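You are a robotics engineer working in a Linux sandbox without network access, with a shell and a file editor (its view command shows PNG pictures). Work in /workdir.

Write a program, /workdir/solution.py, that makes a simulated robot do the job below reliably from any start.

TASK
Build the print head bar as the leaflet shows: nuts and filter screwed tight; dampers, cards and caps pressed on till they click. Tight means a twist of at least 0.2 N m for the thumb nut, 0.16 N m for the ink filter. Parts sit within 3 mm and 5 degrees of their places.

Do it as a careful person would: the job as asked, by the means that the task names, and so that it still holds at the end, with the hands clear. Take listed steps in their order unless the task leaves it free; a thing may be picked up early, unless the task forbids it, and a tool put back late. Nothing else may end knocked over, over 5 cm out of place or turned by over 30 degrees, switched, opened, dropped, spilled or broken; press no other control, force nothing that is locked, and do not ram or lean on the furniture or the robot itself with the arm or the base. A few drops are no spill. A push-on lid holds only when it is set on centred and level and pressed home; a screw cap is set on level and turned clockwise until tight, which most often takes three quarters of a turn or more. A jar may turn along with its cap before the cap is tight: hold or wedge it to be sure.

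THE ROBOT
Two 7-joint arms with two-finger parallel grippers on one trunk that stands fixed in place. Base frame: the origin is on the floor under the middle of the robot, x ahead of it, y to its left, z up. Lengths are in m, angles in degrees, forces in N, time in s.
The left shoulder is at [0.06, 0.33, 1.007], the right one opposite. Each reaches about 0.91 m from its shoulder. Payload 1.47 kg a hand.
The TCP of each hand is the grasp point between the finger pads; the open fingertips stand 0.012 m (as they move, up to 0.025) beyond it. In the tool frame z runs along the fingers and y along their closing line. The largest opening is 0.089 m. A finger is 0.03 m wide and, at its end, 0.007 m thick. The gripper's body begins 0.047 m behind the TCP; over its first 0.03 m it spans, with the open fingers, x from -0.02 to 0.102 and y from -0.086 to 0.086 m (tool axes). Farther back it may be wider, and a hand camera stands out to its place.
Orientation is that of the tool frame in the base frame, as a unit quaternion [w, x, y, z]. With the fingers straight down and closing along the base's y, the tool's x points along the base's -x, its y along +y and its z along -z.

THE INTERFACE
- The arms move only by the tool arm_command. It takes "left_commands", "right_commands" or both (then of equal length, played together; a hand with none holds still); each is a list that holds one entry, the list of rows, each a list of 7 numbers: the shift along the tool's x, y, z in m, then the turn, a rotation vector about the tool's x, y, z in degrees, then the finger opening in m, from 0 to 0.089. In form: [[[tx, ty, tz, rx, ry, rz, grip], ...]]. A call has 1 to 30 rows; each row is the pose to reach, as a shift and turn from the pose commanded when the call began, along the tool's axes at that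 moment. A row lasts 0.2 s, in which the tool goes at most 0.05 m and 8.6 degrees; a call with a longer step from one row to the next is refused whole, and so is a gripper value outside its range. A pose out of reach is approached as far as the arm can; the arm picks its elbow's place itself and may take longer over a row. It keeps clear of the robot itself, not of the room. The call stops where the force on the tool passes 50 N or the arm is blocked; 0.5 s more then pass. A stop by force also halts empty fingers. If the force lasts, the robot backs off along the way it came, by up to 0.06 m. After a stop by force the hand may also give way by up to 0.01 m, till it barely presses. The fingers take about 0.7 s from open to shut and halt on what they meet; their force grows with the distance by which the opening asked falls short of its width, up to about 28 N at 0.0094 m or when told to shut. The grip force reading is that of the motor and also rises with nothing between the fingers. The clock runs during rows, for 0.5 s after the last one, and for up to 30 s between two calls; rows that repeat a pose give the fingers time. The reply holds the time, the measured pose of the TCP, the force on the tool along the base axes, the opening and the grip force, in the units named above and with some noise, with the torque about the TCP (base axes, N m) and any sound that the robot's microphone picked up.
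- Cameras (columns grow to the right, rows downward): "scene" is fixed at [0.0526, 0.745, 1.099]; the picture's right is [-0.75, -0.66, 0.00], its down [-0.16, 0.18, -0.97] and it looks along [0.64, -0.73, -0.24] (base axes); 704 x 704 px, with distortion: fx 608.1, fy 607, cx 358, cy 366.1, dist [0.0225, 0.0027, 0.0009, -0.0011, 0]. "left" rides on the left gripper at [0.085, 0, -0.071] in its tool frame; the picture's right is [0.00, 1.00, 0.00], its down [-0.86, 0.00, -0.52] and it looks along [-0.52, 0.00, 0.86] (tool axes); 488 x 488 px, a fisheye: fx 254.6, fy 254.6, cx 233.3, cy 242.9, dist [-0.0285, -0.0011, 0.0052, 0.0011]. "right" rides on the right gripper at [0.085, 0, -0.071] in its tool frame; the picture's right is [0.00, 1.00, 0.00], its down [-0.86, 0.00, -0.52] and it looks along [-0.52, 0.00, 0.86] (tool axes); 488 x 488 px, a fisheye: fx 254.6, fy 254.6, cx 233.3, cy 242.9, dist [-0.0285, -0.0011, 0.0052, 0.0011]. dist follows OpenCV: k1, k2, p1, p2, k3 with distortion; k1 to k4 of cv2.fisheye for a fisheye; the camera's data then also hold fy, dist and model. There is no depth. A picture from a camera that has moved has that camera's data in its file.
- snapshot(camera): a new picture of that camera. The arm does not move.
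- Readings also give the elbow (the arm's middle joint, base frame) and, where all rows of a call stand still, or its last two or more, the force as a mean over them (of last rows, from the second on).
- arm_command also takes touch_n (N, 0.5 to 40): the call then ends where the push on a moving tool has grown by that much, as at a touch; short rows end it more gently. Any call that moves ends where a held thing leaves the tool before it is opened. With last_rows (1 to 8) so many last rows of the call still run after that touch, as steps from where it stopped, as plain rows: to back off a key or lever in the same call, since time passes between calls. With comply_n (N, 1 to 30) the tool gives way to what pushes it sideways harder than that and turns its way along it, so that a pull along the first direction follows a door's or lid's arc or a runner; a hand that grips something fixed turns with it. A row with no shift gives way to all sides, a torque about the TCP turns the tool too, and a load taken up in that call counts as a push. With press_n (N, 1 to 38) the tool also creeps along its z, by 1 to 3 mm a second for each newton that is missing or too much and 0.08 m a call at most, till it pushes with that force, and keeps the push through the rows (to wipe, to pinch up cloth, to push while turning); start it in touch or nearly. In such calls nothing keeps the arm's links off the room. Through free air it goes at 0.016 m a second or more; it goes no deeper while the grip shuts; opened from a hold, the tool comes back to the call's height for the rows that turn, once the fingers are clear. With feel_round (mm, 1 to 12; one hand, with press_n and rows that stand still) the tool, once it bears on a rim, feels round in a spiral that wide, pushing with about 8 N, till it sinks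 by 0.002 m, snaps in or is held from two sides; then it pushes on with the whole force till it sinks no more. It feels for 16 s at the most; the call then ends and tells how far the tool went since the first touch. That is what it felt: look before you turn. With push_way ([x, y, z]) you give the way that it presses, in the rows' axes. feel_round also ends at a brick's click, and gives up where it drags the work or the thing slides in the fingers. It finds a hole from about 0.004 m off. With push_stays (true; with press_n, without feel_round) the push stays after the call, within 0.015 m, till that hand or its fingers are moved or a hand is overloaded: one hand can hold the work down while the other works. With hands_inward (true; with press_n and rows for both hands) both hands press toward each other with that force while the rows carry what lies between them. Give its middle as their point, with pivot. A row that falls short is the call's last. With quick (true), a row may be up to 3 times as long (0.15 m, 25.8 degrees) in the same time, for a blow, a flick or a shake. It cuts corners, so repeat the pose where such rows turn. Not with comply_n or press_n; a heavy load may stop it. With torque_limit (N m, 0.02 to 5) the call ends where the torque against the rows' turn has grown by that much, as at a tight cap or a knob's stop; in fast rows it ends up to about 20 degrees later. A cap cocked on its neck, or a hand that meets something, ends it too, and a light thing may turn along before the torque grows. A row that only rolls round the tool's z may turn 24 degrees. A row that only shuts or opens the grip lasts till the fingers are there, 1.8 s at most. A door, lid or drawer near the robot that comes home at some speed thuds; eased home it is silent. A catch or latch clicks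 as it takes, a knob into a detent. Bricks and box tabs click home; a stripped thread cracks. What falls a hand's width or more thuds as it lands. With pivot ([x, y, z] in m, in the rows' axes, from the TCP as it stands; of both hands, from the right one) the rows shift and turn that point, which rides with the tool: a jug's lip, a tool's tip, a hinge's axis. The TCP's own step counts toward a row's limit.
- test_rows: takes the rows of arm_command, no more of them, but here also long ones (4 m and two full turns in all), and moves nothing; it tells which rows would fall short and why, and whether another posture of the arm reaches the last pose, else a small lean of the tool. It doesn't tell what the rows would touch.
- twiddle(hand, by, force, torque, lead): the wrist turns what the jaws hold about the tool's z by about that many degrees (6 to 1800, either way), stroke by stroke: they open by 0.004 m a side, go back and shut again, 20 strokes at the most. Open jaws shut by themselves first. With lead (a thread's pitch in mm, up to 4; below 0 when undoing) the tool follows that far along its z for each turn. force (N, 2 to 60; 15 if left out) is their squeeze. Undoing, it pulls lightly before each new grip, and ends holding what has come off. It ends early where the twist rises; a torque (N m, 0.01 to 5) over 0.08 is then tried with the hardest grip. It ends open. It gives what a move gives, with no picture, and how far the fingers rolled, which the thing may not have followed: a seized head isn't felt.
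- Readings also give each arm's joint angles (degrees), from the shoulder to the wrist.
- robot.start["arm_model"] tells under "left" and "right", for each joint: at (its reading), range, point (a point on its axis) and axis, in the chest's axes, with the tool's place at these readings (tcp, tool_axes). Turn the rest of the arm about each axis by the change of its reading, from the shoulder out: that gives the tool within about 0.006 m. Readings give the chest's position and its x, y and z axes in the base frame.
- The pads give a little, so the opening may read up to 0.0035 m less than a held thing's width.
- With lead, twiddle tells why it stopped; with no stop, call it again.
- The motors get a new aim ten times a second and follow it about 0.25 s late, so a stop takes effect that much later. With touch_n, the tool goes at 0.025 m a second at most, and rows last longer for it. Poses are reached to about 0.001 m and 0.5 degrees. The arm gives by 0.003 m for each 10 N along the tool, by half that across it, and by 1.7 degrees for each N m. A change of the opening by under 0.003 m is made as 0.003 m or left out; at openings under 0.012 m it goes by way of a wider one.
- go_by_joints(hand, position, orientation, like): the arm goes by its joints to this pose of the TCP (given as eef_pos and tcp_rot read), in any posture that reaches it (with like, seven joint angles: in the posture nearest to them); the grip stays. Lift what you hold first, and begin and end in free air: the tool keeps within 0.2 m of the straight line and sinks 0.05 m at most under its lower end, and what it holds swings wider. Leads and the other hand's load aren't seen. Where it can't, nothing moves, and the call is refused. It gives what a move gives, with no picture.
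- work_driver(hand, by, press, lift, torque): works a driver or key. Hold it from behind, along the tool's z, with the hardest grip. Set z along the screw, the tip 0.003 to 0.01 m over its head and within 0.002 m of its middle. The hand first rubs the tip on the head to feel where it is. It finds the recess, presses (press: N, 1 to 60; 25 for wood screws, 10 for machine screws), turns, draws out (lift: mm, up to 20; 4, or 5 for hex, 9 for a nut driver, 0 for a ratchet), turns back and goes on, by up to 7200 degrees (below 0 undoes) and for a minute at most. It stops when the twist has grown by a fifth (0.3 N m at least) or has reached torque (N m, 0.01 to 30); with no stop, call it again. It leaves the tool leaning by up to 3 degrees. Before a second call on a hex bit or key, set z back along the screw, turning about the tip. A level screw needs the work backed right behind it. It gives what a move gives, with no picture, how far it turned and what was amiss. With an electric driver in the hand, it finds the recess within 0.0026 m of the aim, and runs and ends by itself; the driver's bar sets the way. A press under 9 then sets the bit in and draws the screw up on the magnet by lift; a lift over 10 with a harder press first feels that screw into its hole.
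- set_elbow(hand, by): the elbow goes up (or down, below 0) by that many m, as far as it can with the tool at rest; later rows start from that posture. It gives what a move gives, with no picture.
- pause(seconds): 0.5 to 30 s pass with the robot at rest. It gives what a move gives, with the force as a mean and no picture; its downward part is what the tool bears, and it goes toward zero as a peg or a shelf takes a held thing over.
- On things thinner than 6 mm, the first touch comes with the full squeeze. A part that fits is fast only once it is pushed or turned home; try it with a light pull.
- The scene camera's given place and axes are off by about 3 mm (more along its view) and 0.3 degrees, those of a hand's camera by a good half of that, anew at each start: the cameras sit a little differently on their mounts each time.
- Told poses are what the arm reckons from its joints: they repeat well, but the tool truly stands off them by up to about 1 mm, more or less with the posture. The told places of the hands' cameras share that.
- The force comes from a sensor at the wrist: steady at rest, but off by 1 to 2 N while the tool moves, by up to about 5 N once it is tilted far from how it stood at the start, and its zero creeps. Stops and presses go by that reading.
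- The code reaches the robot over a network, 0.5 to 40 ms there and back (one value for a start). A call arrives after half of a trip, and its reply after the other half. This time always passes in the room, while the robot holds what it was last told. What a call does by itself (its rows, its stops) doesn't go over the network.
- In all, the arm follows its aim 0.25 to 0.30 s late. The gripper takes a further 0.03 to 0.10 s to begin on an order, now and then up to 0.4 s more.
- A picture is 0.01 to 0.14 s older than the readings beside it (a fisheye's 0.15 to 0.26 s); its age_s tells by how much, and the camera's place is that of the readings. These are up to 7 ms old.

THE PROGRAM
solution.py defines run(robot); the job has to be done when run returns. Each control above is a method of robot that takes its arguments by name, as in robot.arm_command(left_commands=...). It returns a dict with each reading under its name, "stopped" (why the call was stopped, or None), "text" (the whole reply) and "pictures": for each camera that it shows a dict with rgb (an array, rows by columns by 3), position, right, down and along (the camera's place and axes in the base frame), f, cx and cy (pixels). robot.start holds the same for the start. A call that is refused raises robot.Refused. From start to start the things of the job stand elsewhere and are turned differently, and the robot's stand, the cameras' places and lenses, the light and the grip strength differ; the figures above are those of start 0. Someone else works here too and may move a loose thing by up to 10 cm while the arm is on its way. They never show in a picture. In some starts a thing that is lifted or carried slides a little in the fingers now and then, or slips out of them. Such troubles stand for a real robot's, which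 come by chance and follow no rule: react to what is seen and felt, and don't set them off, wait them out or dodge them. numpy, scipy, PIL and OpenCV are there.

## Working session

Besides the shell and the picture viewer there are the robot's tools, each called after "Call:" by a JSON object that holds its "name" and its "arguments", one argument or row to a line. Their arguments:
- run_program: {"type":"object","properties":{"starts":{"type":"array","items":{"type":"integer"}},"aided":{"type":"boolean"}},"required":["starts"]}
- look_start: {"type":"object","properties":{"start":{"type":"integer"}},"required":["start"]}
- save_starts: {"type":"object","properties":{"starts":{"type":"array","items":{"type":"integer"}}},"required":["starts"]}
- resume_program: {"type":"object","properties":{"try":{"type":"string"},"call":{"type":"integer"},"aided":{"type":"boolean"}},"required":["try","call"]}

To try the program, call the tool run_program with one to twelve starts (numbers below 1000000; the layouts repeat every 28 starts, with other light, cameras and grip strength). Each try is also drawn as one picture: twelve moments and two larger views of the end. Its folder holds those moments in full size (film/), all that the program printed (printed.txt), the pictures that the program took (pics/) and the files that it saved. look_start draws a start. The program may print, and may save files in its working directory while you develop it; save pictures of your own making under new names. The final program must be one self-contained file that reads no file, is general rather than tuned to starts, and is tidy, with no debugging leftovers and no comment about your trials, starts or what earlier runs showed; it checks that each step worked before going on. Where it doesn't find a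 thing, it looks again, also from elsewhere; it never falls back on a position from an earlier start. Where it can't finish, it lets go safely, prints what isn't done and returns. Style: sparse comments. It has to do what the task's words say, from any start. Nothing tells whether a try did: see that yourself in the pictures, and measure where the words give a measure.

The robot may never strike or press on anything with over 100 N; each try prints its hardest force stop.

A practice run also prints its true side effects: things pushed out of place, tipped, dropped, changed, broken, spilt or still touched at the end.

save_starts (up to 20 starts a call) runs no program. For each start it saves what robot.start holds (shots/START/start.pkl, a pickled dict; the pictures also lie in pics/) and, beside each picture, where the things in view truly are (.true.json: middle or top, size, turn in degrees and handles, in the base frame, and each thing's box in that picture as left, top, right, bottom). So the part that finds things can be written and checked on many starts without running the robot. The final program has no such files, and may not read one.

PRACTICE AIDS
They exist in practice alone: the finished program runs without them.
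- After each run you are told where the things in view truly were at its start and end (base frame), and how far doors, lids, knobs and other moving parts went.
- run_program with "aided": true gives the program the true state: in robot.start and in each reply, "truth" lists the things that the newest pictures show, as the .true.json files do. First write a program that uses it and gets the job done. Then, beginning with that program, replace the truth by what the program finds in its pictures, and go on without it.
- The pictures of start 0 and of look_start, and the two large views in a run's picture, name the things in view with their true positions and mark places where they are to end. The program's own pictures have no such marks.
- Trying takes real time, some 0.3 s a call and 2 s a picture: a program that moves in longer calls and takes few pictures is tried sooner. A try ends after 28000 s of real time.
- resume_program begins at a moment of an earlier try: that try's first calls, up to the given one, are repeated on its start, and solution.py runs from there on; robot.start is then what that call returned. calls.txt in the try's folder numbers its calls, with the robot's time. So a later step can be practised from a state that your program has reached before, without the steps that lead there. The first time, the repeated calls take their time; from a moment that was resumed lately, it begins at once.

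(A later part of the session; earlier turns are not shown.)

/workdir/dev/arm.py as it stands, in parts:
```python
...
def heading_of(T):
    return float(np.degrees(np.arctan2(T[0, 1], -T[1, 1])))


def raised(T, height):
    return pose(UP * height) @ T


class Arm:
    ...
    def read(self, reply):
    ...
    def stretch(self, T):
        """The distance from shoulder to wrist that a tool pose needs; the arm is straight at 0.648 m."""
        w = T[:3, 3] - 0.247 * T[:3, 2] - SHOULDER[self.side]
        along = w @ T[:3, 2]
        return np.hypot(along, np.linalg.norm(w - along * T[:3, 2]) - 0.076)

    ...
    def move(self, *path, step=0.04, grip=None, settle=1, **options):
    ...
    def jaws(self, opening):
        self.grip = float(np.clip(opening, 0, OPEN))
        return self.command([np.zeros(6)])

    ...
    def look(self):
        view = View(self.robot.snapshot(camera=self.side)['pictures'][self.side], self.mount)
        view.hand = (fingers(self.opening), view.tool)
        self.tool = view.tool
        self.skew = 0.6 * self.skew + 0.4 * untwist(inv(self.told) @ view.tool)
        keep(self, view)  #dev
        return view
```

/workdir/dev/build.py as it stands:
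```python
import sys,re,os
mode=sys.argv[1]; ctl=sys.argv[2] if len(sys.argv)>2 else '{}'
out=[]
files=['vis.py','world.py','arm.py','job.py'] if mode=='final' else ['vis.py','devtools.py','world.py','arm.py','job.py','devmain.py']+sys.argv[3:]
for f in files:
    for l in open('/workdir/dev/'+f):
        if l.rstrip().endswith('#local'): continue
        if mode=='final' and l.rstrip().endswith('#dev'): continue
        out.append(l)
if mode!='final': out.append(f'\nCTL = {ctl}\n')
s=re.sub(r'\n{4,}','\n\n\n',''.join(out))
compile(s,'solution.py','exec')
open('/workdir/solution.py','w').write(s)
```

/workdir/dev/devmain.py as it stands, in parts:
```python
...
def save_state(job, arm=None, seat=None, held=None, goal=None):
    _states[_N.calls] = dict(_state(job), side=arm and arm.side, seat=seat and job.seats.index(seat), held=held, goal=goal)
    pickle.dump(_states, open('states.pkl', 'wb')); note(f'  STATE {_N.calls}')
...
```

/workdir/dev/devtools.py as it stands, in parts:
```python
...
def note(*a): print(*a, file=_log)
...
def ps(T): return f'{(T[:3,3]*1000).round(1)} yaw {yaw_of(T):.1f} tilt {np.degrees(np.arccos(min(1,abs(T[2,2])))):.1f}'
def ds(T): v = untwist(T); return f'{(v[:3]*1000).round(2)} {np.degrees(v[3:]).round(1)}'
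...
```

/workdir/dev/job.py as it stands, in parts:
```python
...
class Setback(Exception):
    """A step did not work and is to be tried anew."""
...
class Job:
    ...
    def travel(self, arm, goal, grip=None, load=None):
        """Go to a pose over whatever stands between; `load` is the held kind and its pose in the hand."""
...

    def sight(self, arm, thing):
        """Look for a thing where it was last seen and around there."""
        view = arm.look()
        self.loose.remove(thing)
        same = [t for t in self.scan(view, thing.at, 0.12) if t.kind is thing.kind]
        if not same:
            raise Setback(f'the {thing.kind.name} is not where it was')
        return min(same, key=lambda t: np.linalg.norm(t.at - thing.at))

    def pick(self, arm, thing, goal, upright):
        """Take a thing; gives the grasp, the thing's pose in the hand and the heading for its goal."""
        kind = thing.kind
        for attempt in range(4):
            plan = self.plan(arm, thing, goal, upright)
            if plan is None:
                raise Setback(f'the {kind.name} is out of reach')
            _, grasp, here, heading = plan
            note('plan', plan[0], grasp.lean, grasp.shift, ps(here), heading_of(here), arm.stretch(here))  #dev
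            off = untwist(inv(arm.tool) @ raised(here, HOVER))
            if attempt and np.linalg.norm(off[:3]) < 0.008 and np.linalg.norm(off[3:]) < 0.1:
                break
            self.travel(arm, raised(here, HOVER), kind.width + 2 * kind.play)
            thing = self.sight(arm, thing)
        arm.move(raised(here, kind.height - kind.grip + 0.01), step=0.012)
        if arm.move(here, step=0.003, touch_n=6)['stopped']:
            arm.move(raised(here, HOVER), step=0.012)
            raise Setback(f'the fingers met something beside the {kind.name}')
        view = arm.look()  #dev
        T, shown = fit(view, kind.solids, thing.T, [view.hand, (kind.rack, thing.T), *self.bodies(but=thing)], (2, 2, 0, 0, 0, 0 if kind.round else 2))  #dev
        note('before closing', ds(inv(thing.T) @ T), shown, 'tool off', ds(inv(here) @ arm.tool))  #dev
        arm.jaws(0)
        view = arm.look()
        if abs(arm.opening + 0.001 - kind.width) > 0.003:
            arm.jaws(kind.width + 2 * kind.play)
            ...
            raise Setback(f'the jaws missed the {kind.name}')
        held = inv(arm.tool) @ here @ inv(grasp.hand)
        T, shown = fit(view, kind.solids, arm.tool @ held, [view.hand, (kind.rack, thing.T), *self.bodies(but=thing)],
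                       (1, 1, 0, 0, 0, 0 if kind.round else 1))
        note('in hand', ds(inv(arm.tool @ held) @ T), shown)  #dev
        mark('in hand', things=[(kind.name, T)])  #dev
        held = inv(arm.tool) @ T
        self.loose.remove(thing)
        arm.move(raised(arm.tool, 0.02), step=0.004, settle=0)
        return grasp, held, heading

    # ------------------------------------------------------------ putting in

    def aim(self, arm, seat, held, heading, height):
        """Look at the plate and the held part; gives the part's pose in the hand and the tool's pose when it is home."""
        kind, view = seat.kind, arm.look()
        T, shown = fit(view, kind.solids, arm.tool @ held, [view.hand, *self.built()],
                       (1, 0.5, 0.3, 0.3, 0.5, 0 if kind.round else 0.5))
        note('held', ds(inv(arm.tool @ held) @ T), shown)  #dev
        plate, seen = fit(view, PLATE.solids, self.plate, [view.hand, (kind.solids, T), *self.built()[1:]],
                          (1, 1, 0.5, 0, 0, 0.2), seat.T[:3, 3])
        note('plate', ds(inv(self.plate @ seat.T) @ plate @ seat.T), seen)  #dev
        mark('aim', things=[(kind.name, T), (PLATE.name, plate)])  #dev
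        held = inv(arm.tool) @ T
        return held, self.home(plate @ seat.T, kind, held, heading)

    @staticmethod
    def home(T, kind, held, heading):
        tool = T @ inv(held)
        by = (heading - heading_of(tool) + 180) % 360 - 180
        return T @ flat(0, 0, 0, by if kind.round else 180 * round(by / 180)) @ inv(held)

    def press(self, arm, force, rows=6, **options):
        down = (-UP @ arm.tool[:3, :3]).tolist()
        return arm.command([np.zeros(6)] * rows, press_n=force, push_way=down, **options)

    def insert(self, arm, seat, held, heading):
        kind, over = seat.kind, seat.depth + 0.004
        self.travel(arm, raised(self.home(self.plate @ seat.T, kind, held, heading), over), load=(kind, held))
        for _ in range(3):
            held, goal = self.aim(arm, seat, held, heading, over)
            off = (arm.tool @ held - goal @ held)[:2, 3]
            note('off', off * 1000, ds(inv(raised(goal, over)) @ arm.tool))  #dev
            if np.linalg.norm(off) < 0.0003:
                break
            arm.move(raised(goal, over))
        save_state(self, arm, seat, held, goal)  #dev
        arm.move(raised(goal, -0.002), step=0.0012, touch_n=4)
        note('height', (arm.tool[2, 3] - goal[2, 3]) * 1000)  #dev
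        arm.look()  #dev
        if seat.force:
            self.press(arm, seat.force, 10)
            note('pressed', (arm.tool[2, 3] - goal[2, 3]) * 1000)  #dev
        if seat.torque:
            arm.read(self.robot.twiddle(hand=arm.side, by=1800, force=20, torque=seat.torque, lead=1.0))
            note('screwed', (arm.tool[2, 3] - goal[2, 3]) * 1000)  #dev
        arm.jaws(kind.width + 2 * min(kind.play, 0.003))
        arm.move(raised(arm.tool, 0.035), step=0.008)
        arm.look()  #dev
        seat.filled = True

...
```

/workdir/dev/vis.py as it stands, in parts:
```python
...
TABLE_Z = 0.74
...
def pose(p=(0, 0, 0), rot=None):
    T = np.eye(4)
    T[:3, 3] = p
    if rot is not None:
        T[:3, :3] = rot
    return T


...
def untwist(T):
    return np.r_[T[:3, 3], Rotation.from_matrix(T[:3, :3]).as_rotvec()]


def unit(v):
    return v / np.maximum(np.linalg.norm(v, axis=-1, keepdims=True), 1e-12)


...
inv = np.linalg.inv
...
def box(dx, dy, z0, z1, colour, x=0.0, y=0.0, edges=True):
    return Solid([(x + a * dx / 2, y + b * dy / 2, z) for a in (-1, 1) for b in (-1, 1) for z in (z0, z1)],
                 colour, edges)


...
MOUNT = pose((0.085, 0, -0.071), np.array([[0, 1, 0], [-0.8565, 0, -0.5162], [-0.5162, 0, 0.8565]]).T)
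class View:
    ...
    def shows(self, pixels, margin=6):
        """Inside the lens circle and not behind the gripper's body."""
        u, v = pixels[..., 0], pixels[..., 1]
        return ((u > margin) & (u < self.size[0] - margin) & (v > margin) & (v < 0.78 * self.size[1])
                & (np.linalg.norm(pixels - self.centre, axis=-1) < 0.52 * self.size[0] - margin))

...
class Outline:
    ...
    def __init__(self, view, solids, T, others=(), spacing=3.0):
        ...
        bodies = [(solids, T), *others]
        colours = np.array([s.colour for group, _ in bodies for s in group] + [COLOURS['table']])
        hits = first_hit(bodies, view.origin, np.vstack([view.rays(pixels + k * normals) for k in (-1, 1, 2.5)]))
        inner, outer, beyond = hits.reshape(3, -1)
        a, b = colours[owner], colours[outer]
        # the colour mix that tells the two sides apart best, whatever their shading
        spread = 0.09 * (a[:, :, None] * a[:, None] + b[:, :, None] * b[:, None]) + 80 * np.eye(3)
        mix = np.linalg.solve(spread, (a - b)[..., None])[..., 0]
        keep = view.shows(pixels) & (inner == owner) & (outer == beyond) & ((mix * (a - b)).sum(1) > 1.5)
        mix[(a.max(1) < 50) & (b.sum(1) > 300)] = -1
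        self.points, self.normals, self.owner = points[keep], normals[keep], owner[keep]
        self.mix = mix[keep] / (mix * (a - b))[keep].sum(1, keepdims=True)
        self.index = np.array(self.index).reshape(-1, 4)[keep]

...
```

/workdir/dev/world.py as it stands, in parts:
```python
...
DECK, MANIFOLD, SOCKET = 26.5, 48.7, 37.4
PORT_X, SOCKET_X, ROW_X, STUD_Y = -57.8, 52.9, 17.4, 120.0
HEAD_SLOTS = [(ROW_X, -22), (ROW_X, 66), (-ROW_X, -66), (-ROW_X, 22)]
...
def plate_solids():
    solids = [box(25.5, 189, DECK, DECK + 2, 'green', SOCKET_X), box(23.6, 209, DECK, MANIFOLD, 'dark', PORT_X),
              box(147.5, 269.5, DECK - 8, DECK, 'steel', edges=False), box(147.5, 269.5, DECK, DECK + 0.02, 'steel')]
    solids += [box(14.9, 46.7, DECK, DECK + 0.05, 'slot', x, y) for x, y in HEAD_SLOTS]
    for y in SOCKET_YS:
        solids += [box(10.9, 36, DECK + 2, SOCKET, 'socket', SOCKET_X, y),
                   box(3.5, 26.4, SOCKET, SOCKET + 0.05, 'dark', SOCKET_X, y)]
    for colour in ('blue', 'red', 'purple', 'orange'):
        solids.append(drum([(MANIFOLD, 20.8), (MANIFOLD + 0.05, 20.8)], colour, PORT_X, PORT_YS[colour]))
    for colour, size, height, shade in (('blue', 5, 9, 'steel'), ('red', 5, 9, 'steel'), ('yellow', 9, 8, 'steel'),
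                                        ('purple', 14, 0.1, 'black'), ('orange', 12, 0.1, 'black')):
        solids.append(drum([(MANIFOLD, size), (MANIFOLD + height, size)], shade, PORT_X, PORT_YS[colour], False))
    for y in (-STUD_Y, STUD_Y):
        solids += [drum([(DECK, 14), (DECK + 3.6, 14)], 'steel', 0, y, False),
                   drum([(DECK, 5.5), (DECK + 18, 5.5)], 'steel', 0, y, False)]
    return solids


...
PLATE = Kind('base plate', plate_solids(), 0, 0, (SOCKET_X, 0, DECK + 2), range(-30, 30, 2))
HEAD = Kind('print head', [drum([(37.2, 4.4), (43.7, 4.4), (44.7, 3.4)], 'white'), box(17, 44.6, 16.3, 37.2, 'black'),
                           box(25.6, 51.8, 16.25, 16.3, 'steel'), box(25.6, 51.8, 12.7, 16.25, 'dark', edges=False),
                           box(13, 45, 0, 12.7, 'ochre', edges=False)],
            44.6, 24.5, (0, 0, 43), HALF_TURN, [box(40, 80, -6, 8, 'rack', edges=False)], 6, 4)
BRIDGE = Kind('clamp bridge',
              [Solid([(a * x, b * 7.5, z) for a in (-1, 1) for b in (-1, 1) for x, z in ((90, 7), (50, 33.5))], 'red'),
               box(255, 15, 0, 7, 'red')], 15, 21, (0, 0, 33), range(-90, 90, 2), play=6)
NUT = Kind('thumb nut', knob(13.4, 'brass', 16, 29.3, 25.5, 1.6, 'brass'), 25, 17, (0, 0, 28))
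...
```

View /workdir/v/m.png

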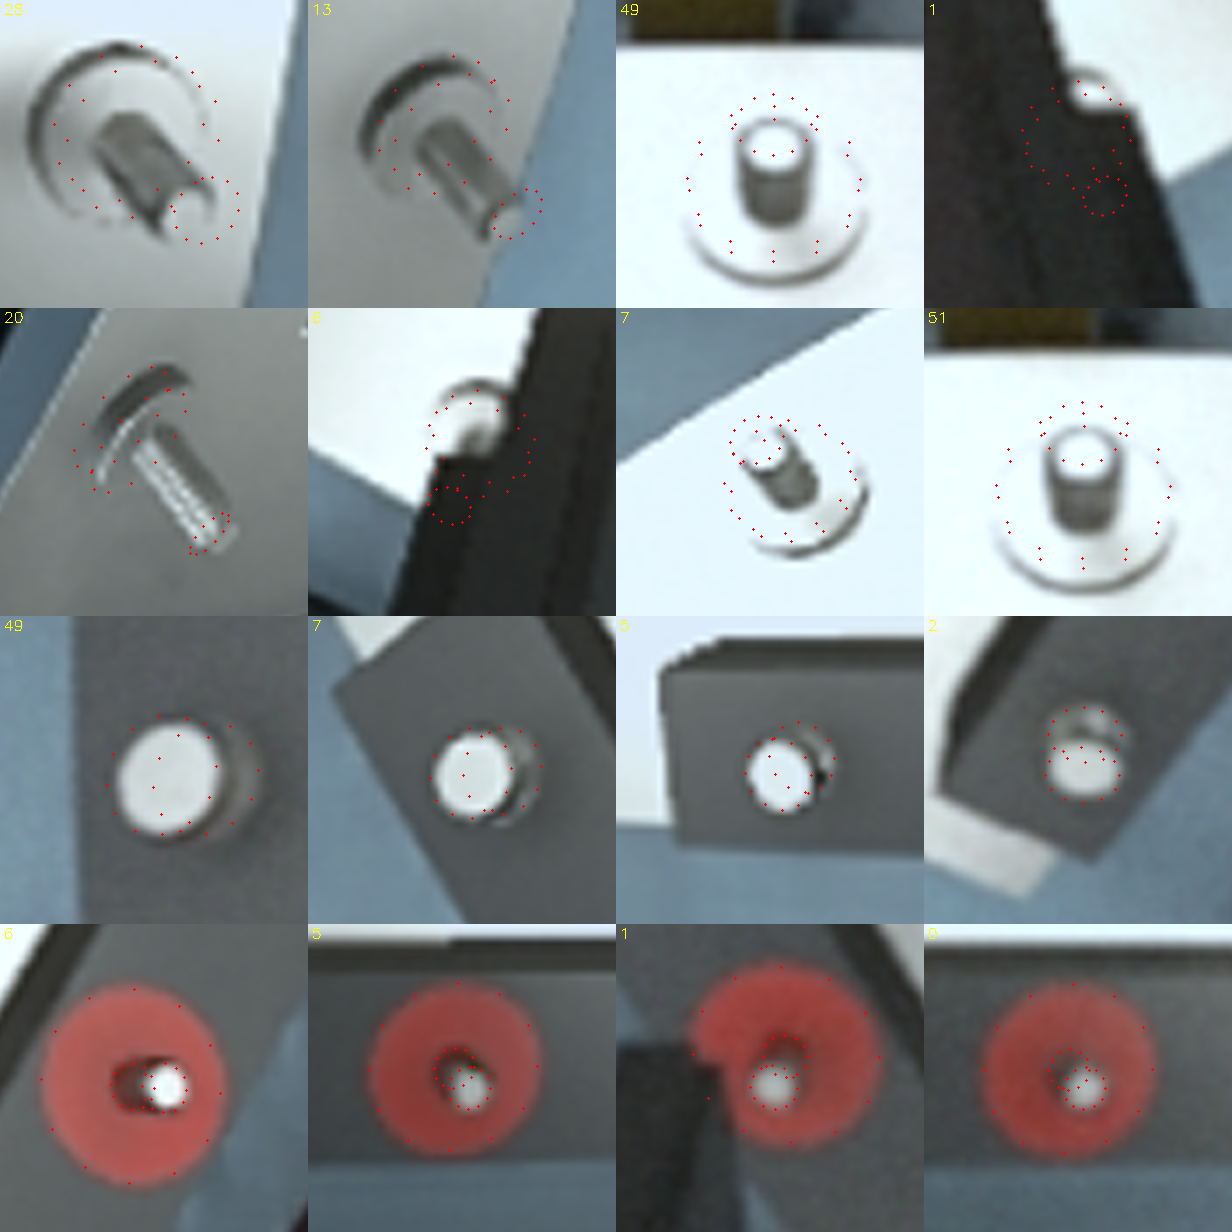

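```bash
cd /workdir/dev; python3 - <<'E'
s=open('world.py').read()
s=s.replace("-57.8, 52.9, 17.4, 120.0","-57.8, 52.9, 17.4, 118.0").replace("(DECK + 18, 5.5)","(DECK + 19.5, 5.5)")
s=s.replace("""box(17, 44.6, 16.3, 37.2, 'black'),
                           box(25.6, 51.8, 16.25, 16.3, 'steel'), box(25.6, 51.8, 12.7, 16.25, 'dark', edges=False),
                           box(13, 45, 0, 12.7, 'ochre', edges=False)],
            44.6, 24.5,""","""box(17.4, 45.6, 27, 37.2, 'black'),
                           box(17.4, 45.6, 16.3, 27, 'black', edges=False), box(25.6, 51.8, 16.25, 16.3, 'steel'),
                           box(25.6, 51.8, 12.7, 16.25, 'rack', edges=False), box(13, 45, 0, 12.7, 'ochre', edges=False)],
            46, 24.5,""")
s=s.replace("'red')], 15, 21,","'red')], 15, 24.5,")
open('world.py','w').write(s)
s=open('vis.py').read()
s=s.replace("""        keep = view.shows(pixels) & (inner == owner) & (outer == beyond) & ((mix * (a - b)).sum(1) > 1.5)
""","""        keep = (view.shows(pixels) & (inner == owner) & (np.abs(b - colours[beyond]).max(1) < 20)
                & ((mix * (a - b)).sum(1) > 1.5))
""")
open('vis.py','w').write(s)
s=open('job.py').read()
i=s.index("        for attempt in range(4):\n            plan"); j=s.index("        if arm.move(here, step=0.003")
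s=s[:i]+'''        for attempt in range(4):
            plan = self.plan(arm, thing, goal, upright)
            if plan is None:
                raise Setback(f'the {kind.name} is out of reach')
            _, grasp, here, heading = plan
            note('plan', round(plan[0], 2), grasp.lean, grasp.shift, ps(here), round(heading_of(here)), round(arm.stretch(here), 3))  #dev
            lookout = self.lookout(thing, here)
            off = untwist(inv(arm.tool) @ lookout)
            if attempt and np.linalg.norm(off[:3]) < 0.025 and np.linalg.norm(off[3:]) < 0.6:
                break
            self.travel(arm, lookout, kind.width + 2 * kind.play)
            thing = self.sight(arm, thing)
        arm.move(raised(here, lookout[2, 3] - here[2, 3]), raised(here, kind.height - kind.grip + 0.012), step=0.015)
'''+s[j:]
s=s.replace('''    def sight(self''','''    @staticmethod
    def lookout(thing, here):
        """A pose over a grasp from which the camera looks nearly straight down on the thing."""
        T = pose((*here[:2, 3], TABLE_Z + 0.098), here[:3, :3])
        ahead = unit(here[:3, 0] * (1, 1, 0))
        return pose(ahead * (0.02 - ahead @ ((T @ MOUNT)[:3, 3] - thing.at))) @ T

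    def sight(self''')
s=s.replace('''        arm.move(raised(arm.tool, 0.02), step=0.004, settle=0)
''','''        arm.move(raised(arm.tool, 0.02), step=0.004, settle=0)
        self.check_hold(arm, kind)
''').replace('''    # ------------------------------------------------------------ putting in
''','''    def check_hold(self, arm, kind):
        if arm.opening < kind.width - 0.005:
            raise Setback(f'the {kind.name} slipped out of the fingers')

    # ------------------------------------------------------------ putting in
''')
i=s.index("        for _ in range(3):\n            held, goal = self.aim"); j=s.index("        arm.jaws(kind.width + 2 * min(")
s=s[:i]+'''        self.check_hold(arm, kind)
        for _ in range(2):
            held, goal = self.aim(arm, seat, held, heading, over)
            off = (arm.tool @ held - goal @ held)[:2, 3]
            note('off', off * 1000, ds(inv(raised(goal, over)) @ arm.tool))  #dev
            if np.linalg.norm(off) < 0.0006:
                break
            arm.move(raised(goal, over))
        save_state(self, arm, seat, held, goal)  #dev
        h = lambda: (arm.tool[2, 3] - goal[2, 3]) * 1000
        arm.move(raised(goal, -0.002), step=0.001, touch_n=3)
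        note('height', h(), ds(inv(goal) @ arm.tool))  #dev
        arm.look()  #dev
        if not seat.torque and h() > 1000 * seat.depth - 2:
            self.press(arm, 8, 4, feel_round=3)
            note('felt', h(), ds(inv(goal) @ arm.tool))  #dev
        if seat.force:
            for f in (8, 14, 20, 26):
                r = self.press(arm, f, 10)
                note('pressed', f, h())  #dev
                if 'click' in r['text']: break
        if seat.torque:
            self.press(arm, 3, 6)
            note('pressed', h())  #dev
            for _ in range(2):
                arm.read(self.robot.twiddle(hand=arm.side, by=1440, force=20, torque=seat.torque, lead=1.0))
                note('screwed', h())  #dev
        arm.look()  #dev
'''+s[j:]
open('job.py','w').write(s)
E
python3 build.py dev "dict()"
```

```text
(no output)
```

Call:
{"name": "run_program", "arguments": {
  "starts": [0,2]
}}

```text
start 0: the program ran to its end; ended at 17 s after 8 calls; force stops 0; side effects: none; picture: runs/014_start0/film.png
truly, at the start (base frame, m): print head middle [0.81, 0.393, 0.768], turned -111.0 degrees; print head middle [0.786, 0.331, 0.768], turned -111.0 degrees; print head middle [0.763, 0.27, 0.768], turned -111.0 degrees; print head middle [0.74, 0.208, 0.768], turned -111.0 degrees; clamp bridge middle [0.534, -0.014, 0.757], turned -78.0 degrees; ink heater middle [0.539, -0.217, 0.768], turned -67.0 degrees; level sensor middle [0.562, -0.268, 0.766], turned -67.0 degrees; ink damper middle [0.621, 0.388, 0.752], turned -111.0 degrees; ink damper middle [0.676, 0.268, 0.752], turned -102.0 degrees; ink damper middle [0.626, 0.274, 0.752], turned -124.0 degrees; ink damper middle [0.602, 0.181, 0.752], turned -73.0 degrees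; thumb nut middle [0.547, 0.322, 0.755], turned -76.0 degrees; thumb nut middle [0.526, 0.193, 0.755], turned -88.0 degrees; driver card middle [0.779, -0.255, 0.77], turned -101.0 degrees; driver card middle [0.77, -0.302, 0.77], turned -101.0 degrees; driver card middle [0.76, -0.349, 0.77], turned -101.0 degrees
truly, at the end (base frame, m): print head middle [0.81, 0.393, 0.768], turned -111.0 degrees; print head middle [0.786, 0.331, 0.768], turned -111.0 degrees; print head middle [0.763, 0.27, 0.768], turned -111.0 degrees; print head middle [0.74, 0.208, 0.768], turned -111.0 degrees; clamp bridge middle [0.534, -0.014, 0.757], turned -78.0 degrees; ink heater middle [0.539, -0.217, 0.768], turned -67.0 degrees; level sensor middle [0.562, -0.268, 0.766], turned -67.0 degrees; ink damper middle [0.621, 0.388, 0.752], turned -111.0 degrees; ink damper middle [0.676, 0.268, 0.752], turned -102.0 degrees; ink damper middle [0.626, 0.274, 0.752], turned -124.0 degrees; ink damper middle [0.602, 0.181, 0.752], turned -73.0 degrees; thumb nut middle [0.547, 0.322, 0.755], turned -76.0 degrees; thumb nut middle [0.526, 0.193, 0.755], turned -88.0 degrees; driver card middle [0.779, -0.255, 0.77], turned -101.0 degrees; driver card middle [0.77, -0.302, 0.77], turned -101.0 degrees; driver card middle [0.76, -0.349, 0.77], turned -101.0 degrees
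Traceback (most recent call last):
  File "solution.py", line 979, in run
    job.get_ready()
    ~~~~~~~~~~~~~^^
  File "solution.py", line 718, in get_ready
    self.plate = detect(views[0], PLATE, [views[0].hand], most=1)[0].T
                 ~~~~~~~~~~~~~~~~~~~~~~~~~~~~~~~~~~~~~~~~~~~~~~~~^^^
IndexError: list index out of range

start 2: the program ran to its end; ended at 980 s after 648 calls; force stops 0; side effects: none; picture: runs/014_start2/film.png
truly, at the start (base frame, m): print head middle [0.736, 0.424, 0.768], turned -95.0 degrees; print head middle [0.729, 0.358, 0.768], turned -95.0 degrees; print head middle [0.723, 0.293, 0.768], turned -95.0 degrees; print head middle [0.717, 0.227, 0.768], turned -95.0 degrees; clamp bridge middle [0.523, -0.037, 0.757], turned -91.0 degrees; ink heater middle [0.534, -0.283, 0.768], turned -95.0 degrees; level sensor middle [0.529, -0.339, 0.766], turned -95.0 degrees; ink damper middle [0.583, 0.424, 0.752], turned -59.0 degrees; ink damper middle [0.521, 0.285, 0.752], turned -57.0 degrees; ink damper middle [0.707, 0.166, 0.752], turned -91.0 degrees; ink damper middle [0.606, 0.201, 0.752], turned -116.0 degrees; thumb nut middle [0.527, 0.353, 0.755], turned -90.0 degrees; thumb nut middle [0.539, 0.243, 0.755], turned -100.0 degrees; driver card middle [0.712, -0.266, 0.77], turned -59.0 degrees; driver card middle [0.736, -0.308, 0.77], turned -59.0 degrees; driver card middle [0.761, -0.349, 0.77], turned -59.0 degrees
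truly, at the end (base frame, m): print head middle [0.672, 0.022, 0.776], turned -90.0 degrees; print head middle [0.673, -0.067, 0.776], turned -90.0 degrees; print head middle [0.707, 0.066, 0.776], turned -90.0 degrees; print head middle [0.707, -0.022, 0.776], turned -90.0 degrees; clamp bridge middle [0.69, 0.0, 0.789], turned -90.0 degrees; ink heater middle [0.632, 0.035, 0.79], turned -95.0 degrees; level sensor middle [0.632, -0.006, 0.788], turned -98.0 degrees; ink damper middle [0.672, 0.022, 0.805], turned -58.0 degrees; ink damper middle [0.673, -0.067, 0.805], turned -57.0 degrees; ink damper middle [0.707, -0.022, 0.805], turned -121.0 degrees; ink damper middle [0.707, 0.066, 0.805], turned -111.0 degrees; thumb nut middle [0.527, 0.353, 0.755], turned -90.0 degrees; thumb nut middle [0.539, 0.243, 0.755], turned -100.0 degrees; driver card middle [0.743, -0.025, 0.797], turned -90.0 degrees; driver card middle [0.74, -0.307, 0.77], turned -59.0 degrees; driver card middle [0.761, -0.35, 0.77], turned -59.0 degrees
```

```bash
cd /workdir/runs/014_start2; grep -E '^(====|height|felt|pressed|screwed|SETBACK|held|in hand)' log.txt | cut -c1-110 | awk '/====/{printf "\n%s", $0; next}{printf " | %s",$0}' | sed -E 's/([0-9]\.[0-9]{2})[0-9]+/\1/g; s/  +/ /g' | cut -c1-520
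```

```text
==== seat 0 print head t=54.8 | in hand [ 1.53 0.13 -0. ] [-0. 0. 0.1] 0.77 | held [ 0.23 0.07 -0.02] [-0. 0. -0.] 0.36 | held [ 0.02 0.04 -0. ] [-0. -0. -0.] 0.40 | height 13.79 [ 3.55 -0.01 -13.39] [-0.2 0.6 -0.1] | felt 0.61 [ 1.44 -0.25 -0.38] [-0.3 1.1 0.7]
==== seat 1 print head t=101.6 | in hand [ 2.18 -0. -0. ] [-0. 0. -0.3] 0.36 | held [ 0.08 0.01 -0.01] [-0. 0. 0.] 0.01 | height 12.46 [ 0.91 -0.05 -12.47] [ 0.2 0.3 -0. ] | felt 0.35 [ 1.34 0.35 -0.36] [-0. -0.2 0.2]
==== seat 2 print head t=143.8 | in hand [ 0.84 0.19 -0. ] [-0. 0. 0.1] 0.55 | held [ 1.63 -0.02 -0.07] [-0. 0.2 -0. ] 0.33 | held [ 0.06 0. -0. ] [-0. 0. -0.1] 0.33 | height 14.62 [ 2.99 0.38 -14.32] [-0. -0.1 0.1] | felt 0.82 [ 2.49 0.5 -0.41] [ 0. 0.3 -0.2]
==== seat 3 print head t=172.1 | in hand [ 0.95 0. -0. ] [-0. 0. -0.2] 0.43 | held [ 0.06 -0.02 -0.07] [ 0. 0. -0.] 0.47 | height 0.32 [ 0.87 0.08 -0.33] [-0.1 -0. 0.1]
==== seat 4 clamp bridge t=200.4 | in hand [-0.76 0.1 -0. ] [-0. 0. -0.] 0.73 | SETBACK the clamp bridge slipped out of the fingers
==== seat 4 clamp bridge t=217.5 | SETBACK no clamp bridge in sight
==== seat 4 clamp bridge t=236.2 | in hand [-0.94 -0.34 -0. ] [-0. 0. 0.2] 0.72 | held [ 0.01 0.06 -0.05] [-0.1 0.1 0. ] 0.69 | held [ 0.09 -0.04 -0.08] [-0. 0.1 0. ] 0.69 | height 2.21 [ 0.47 0.27 -2.18] [-0.1 -0.1 0.2]
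==== seat 5 thumb nut t=267.9 | SETBACK the thumb nut is not where it was
==== seat 5 thumb nut t=274.1 | SETBACK the thumb nut is not where it was
==== seat 5 thumb nut t=276.7 | SETBACK no thumb nut in sight
==== seat 5 thumb nut t=286.7 | SETBACK the thumb nut is not where it was
==== seat 5 thumb nut t=292.1 | SETBACK the thumb nut is not where it was
==== seat 5 thumb nut t=294.6 | SETBACK no thumb nut in sight
==== seat 6 thumb nut t=304.4 | SETBACK the thumb nut is not where it was
==== seat 6 thumb nut t=310.0 | SETBACK the thumb nut is not where it was
==== seat 6 thumb nut t=312.7 | SETBACK no thumb nut in sight
==== seat 6 thumb nut t=323.5 | SETBACK the thumb nut is not where it was
==== seat 6 thumb nut t=329.2 | SETBACK the thumb nut is not where it was
==== seat 6 thumb nut t=331.9 | SETBACK no thumb nut in sight
==== seat 7 ink damper t=341.9 | in hand [ 0.71 -0.54 -0. ] [0. 0. 0.] 0.21 | held [-0.1 -0.02 -0. ] [-0. 0. -0.] 0.23 | held [ 0.01 -0.03 -0.01] [-0. 0. -0.] 0.24 | height 2.58 [ 1.23 -0.29 -2.35] [-0.1 -0.5 -0. ] | pressed 8 2.40 | pressed 14 2.19 | pressed 20 1.19 | pressed 26 1.09
==== seat 8 ink damper t=379.4 | SETBACK the jaws missed the ink damper
==== seat 8 ink damper t=393.5 | in hand [-0.03 0.21 0. ] [-0. -0. -0.] 0.05 | held [ 0.18 0.06 -0.01] [-0. 0. 0.] 0.08 | held [ 0.12 0.13 -0.01] [-0. 0. -0.] 0.09 | height 2.65 [ 0.52 0.59 -2.62] [ 0.2 -0.2 0. ] | pressed 8 2.59 | pressed 14 2.69 | pressed 20 1.29 | pressed 26 -4.30
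==== seat 9 ink damper t=430.8 | in hand [ 0.07 -0.13 0. ] [ 0. 0. -0.] 0.32 | held [0.01 0.09 0.01] [-0. -0.1 -0. ] 0.53 | held [-0.01 0.03 0.01] [-0. -0. -0.] 0.60 | height 3.20 [ 1.73 0.41 -2.71] [ 0.3 0.2 -0.2] | pressed 8 2.95 | pressed 14 2.65 | pressed 20 1.36 | pressed 26 1.06
==== seat 10 ink damper t=468.4 | in hand [ 1. 0.39 -0. ] [-0. 0. -0.] 0.33 | held [-0.01 0.13 -0. ] [-0. 0. -0.] 0.28 | held [-0.05 0.03 -0.01] [-0. 0. 0.] 0.30 | height 2.64 [ 0.65 -0.15 -2.64] [-0.1 -0.2 -0.3] | pressed 8 2.38 | pressed 14 2.08 | pressed 20 1.08 | pressed 26 -0.21
==== seat 11 driver card t=508.3 | SETBACK the driver card is not where it was
==== seat 11 driver card t=515.6 | SETBACK the fingers met something beside the driver card
==== seat 11 driver card t=533.4 | SETBACK the driver card is not where it was
==== seat 11 driver card t=539.6 | SETBACK the driver card is not where it was
==== seat 11 driver card t=544.7 | SETBACK the driver card is not where it was
==== seat 11 driver card t=547.8 | SETBACK no driver card in sight
==== seat 12 driver card t=559.9 | SETBACK the driver card is not where it was
==== seat 12 driver card t=569.0 | SETBACK the driver card is not where it was
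==== seat 12 driver card t=572.4 | SETBACK the driver card is not where it was
==== seat 12 driver card t=582.1 | SETBACK the driver card is not where it was
==== seat 12 driver card t=585.2 | SETBACK no driver card in sight
==== seat 12 driver card t=596.5 | SETBACK the driver card is not where it was
==== seat 13 driver card t=600.1 | in hand [ 0.65 0.6 -0. ] [-0. 0. -0.1] 0.34 | held [-1.27 -0.15 0.05] [ 0. -0.1 -0. ] 0.39 | held [-0.16 -0.08 0. ] [ 0. -0.1 0. ] 0.38 | height 9.27 [ 2.49 0.15 -8.93] [ 0.1 -0. 0.1] | felt 4.94 [-3.35 0.59 -6.03] [1. 1.3 0.4] | pressed 8 4.94 | pressed 14 4.94 | pressed 20 4.14 | pressed 26 -0.25
==== seat 14 driver card t=660.5 | SETBACK the driver card is not where it was
==== seat 14 driver card t=666.0 | SETBACK no driver card in sight
==== seat 14 driver card t=678.2 | SETBACK the driver card is not where it was
==== seat 14 driver card t=685.5 | SETBACK the driver card is not where it was
==== seat 14 driver card t=688.2 | SETBACK no driver card in sight
==== seat 14 driver card t=700.3 | SETBACK the driver card is not where it was
==== seat 15 blue cap t=706.8 | in hand [ 0.64 -0.06 -0. ] [0. 0. 0.] 0.23 | held [-0.03 -0.06 -0. ] [ 0. -0. 0.] 0.17 | held [-0.02 -0.04 -0. ] [ 0. -0. 0.] 0.16 | height 5.71 [ 0.11 -0.01 -5.72] [-0. -0.1 -0.1] | pressed 8 5.36 | pressed 14 4.26 | pressed 20 3.86 | pressed 26 -0.33
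==== seat 16 red cap t=744.1 | in hand [ 0.59 -0.72 -0. ] [0. 0. 0.] 0.29 | held [ 0.65 -0.03 -0.06] [0. 0. 0.] 0.50 | held [ 0.08 0.01 -0.01] [-0. 0. 0.] 0.47 | height 8.18 [ 0.8 0.11 -8.18] [ 0.2 -0.1 0.1] | felt 1.95 [ 0.65 -0.54 -1.95] [0.1 0.2 0.3] | pressed 8 1.95 | pressed 14 1.95 | pressed 20 1.95 | pressed 26 -1.84
==== seat 17 level sensor t=783.0 | in hand [ 1.4 0. -0. ] [-0. 0. 0.] 0.44 | held [ 0.06 -0.08 -0.01] [ 0. 0. -0.] 0.36 | held [-0.03 -0.01 -0. ] [ 0. -0. -0.] 0.38 | height 16.54 [ 0.85 -0.18 -16.54] [ 0.2 0.1 -0. ]
==== seat 18 ink heater t=808.9 | in hand [ 0.03 -0.3 -0. ] [ 0. 0. -0.] 0.18 | held [ 1.03 0.06 -0.1 ] [-0. 0.1 -0. ] 0.40 | held [ 0.23 0.07 -0.04] [-0. 0. -0.] 0.41 | height 21.42 [ 0.2 -0.08 -21.43] [ 0.2 0.8 -0.4] | felt 0.88 [ 1.58 -1.19 -0.88] [-0.6 -0.2 -0.3]
==== seat 19 ink filter t=841.6 | in hand [ 0.4 -0.12 -0. ] [0. 0. 0.] 0.43
==== seat 19 ink filter t=866.0 | in hand [ 0.44 -0.49 -0. ] [ 0. 0. -0.] 0.32 | held [ 0. 0. -0.02] [ 0. -0. -0.] 0.44 | held [-0.01 0.02 -0.02] [ 0. -0. -0.] 0.45 | height 5.43 [ 0.01 -0.02 -5.43] [ 0.1 0.1 -0.4] | pressed 5.50 | screwed 3.00 | screwed 3.00
```

View /workdir/runs/014_start2/film.png

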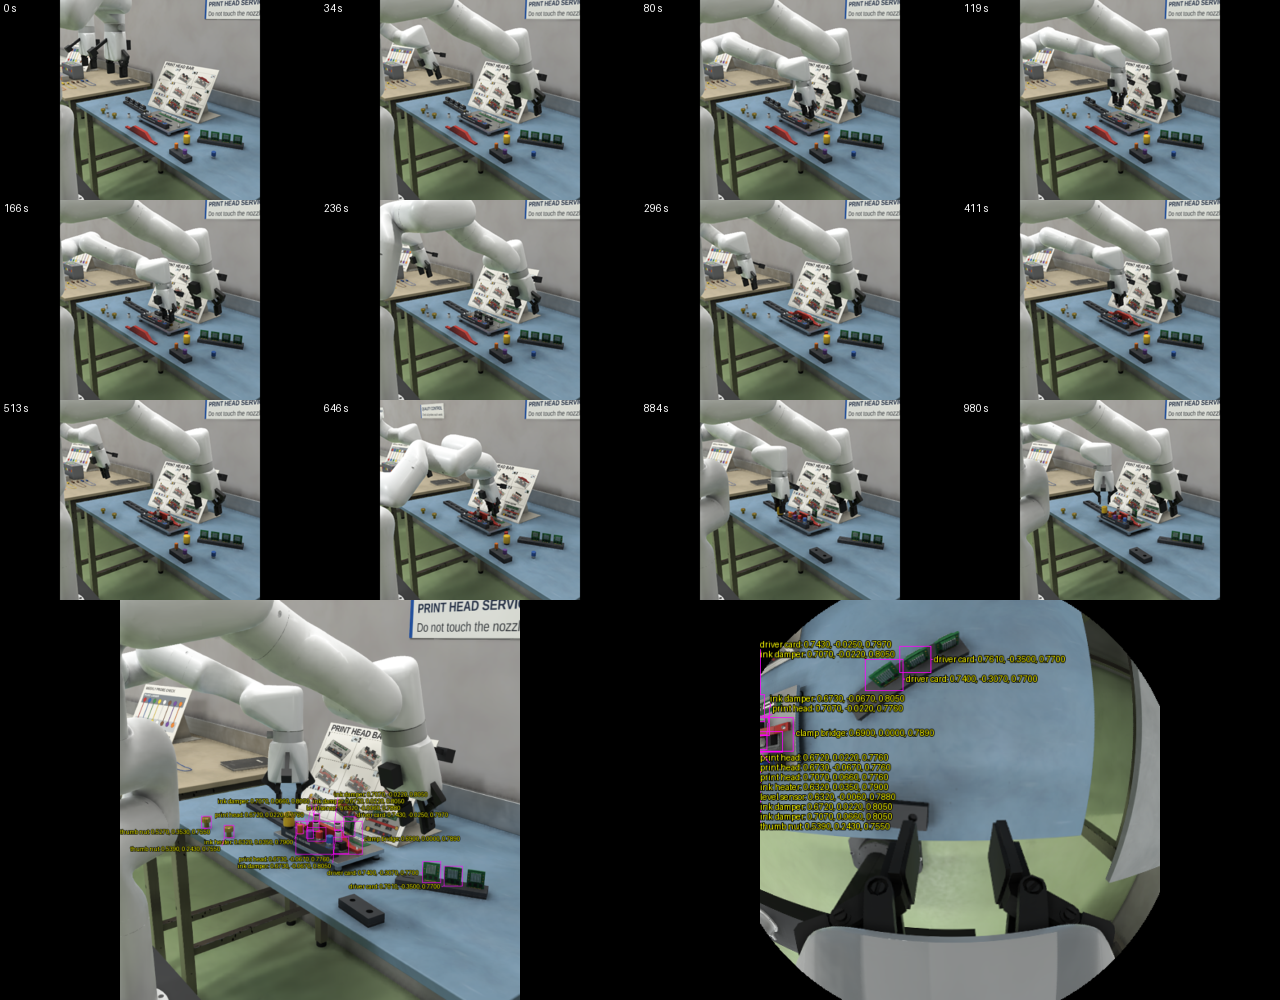

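```bash
cd /workdir/runs/014_start2; cat > /workdir/dev/lg.sh <<'E'
#!/bin/bash
# lg.sh RUN FROM TO : calls FROM..TO of the log, shortened
awk -v a=$2 -v b=$3 '/^    \[/{n=substr($1,2)+0} n>=a&&n<=b' /workdir/runs/$1*/log.txt | sed -E 's/ j=\[[^]]*\]//; s/the commanded pose[^|]*//g; s/  +/ /g; s/stopped in (row [0-9]+) \([a-z]+ hand\): /\1 /g; s/the force on the tool changed by as much as was asked/TOUCH/g; s/([0-9]\.[0-9]{2})[0-9]+/\1/g' | cut -c1-${4:-300}
E
chmod +x /workdir/dev/lg.sh; grep -E '====|STATE' log.txt | awk '/====/{printf "| %s ",$3;next}{printf "%s ",$2}'; echo; /workdir/dev/lg.sh 014_start2 37 46 420; grep -A22 -m1 'seat 4 ' log.txt | sed -E 's/ j=\[[^]]*\]//; s/  +/ /g' | cut -c1-200 | tail -12
```

```text
| 0 23 39 | 1 46 60 | 2 67 83 | 3 90 104 | 4 110 | 4 121 | 4 132 148 | 5 154 | 5 158 | 5 161 | 5 170 | 5 174 | 5 177 | 6 186 | 6 190 | 6 193 | 6 203 | 6 207 | 6 210 | 7 219 235 | 8 245 | 8 256 275 | 9 285 302 | 10 312 329 | 11 339 | 11 344 | 11 361 | 11 368 | 11 374 | 11 377 | 12 388 | 12 397 | 12 400 | 12 411 | 12 414 | 12 424 | 13 427 453 | 14 464 | 14 468 | 14 479 | 14 486 | 14 489 | 14 500 | 15 506 523 | 16 533 549 | 17 560 576 | 18 582 598 | 19 605 | 19 621 639 
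 [37] t=76.7 l p=[701.3 -23.6 817.7] F=[ 0. 0. -0.5] M=[-0.01, 0.02, 0.01] w=46.1 g=22.5 
 [38] picture 14
held [ 0.02 0.04 -0. ] [-0. -0. -0.] 0.40
plate [-0.39 1.08 -0.11] [-0. 0. -0.] 0.82
off [-0.34 -0.61] [ 0.11 0.86 -0.41] [ 0.3 -0.5 -0. ]
 [39] t=77.7 l p=[701.7 -22.7 817.1] F=[-0.1 0.2 -0.5] M=[-0.04, 0.0, 0.01] w=46.1 g=22.8 
 STATE 39
 [40] t=79.7 l p=[702.1 -23. 814.3] F=[ 0.7 -0.3 1.2] M=[0.04, -0.03, 0.02] w=46.1 g=23.0 row 7 TOUCH; 
height 13.79 [ 3.55 -0.01 -13.39] [-0.2 0.6 -0.1]
 [41] picture 15
 [42] t=97.9 l p=[702.2 -22.7 801.1] F=[ 3.6 -2.1 5.8] M=[-0.07, -0.04, 0.25] w=46.1 g=23.2 the left tool went since the first touch: [0.0, 0.0, -0.00]
felt 0.61 [ 1.44 -0.25 -0.38] [-0.3 1.1 0.7]
 [43] picture 16
 [44] t=99.8 l p=[702.2 -22.8 801. ] F=[ 0.2 -0.1 0.2] M=[0.02, 0.04, 0.01] w=51.9 g=0.0 
 [45] t=101.6 l p=[699.6 -21. 829.7] F=[-0.1 0.1 0. ] M=[-0.02, -0.01, 0.0] w=51.9 g=0.1 
 [46] picture 17
==== seat 1 print head t=101.6
 STATE 46
plan 1.1 0 0 [722.6 291.6 793.4] yaw 174.8 tilt 0.0 -5 0.58
 [117] t=214.7 r p=[522.6 -39. 789.8] F=[ 0.2 -0.9 0.5] M=[0.12, 0.02, 0.01] w=27.3 g=0.0 
 [118] picture 41
before closing [ 0.86 -0.08 -0. ] [ 0. -0. -0.] 0.8589933198668992 tool off [-0.24 -0.12 -0.66] [ 0.3 0.4 -0.1]
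 [119] t=215.8 r p=[522.9 -39.3 789.9] F=[ 0.2 -0.9 0.8] M=[0.16, 0.02, 0.02] w=15.1 g=22.7 
 [120] picture 42
in hand [-0.76 0.1 -0. ] [-0. 0. -0.] 0.7325480918417757
 [121] t=217.5 r p=[523.5 -39.2 810.5] F=[ 0.2 -0.4 0.1] M=[0.06, 0.04, 0.0] w=0.0 g=17.4 stopped in row 6 (right hand): the held thing left the tool; the commanded pose is now the measured one stoppe
SETBACK the clamp bridge slipped out of the fingers
==== seat 4 clamp bridge t=217.5
 STATE 121
 [122] t=218.5 r p=[523.3 -39.3 840. ] F=[ 0.2 -0.7 -0.1] M=[0.11, 0.03, 0.0] w=0.0 g=17.5 
 [123] t=221.7 r p=[ 580. -400.8 959.2] F=[-0.1 -0.3 0.3] M=[0.05, 0.0, 0.01] w=0.0 g=18.0 
```

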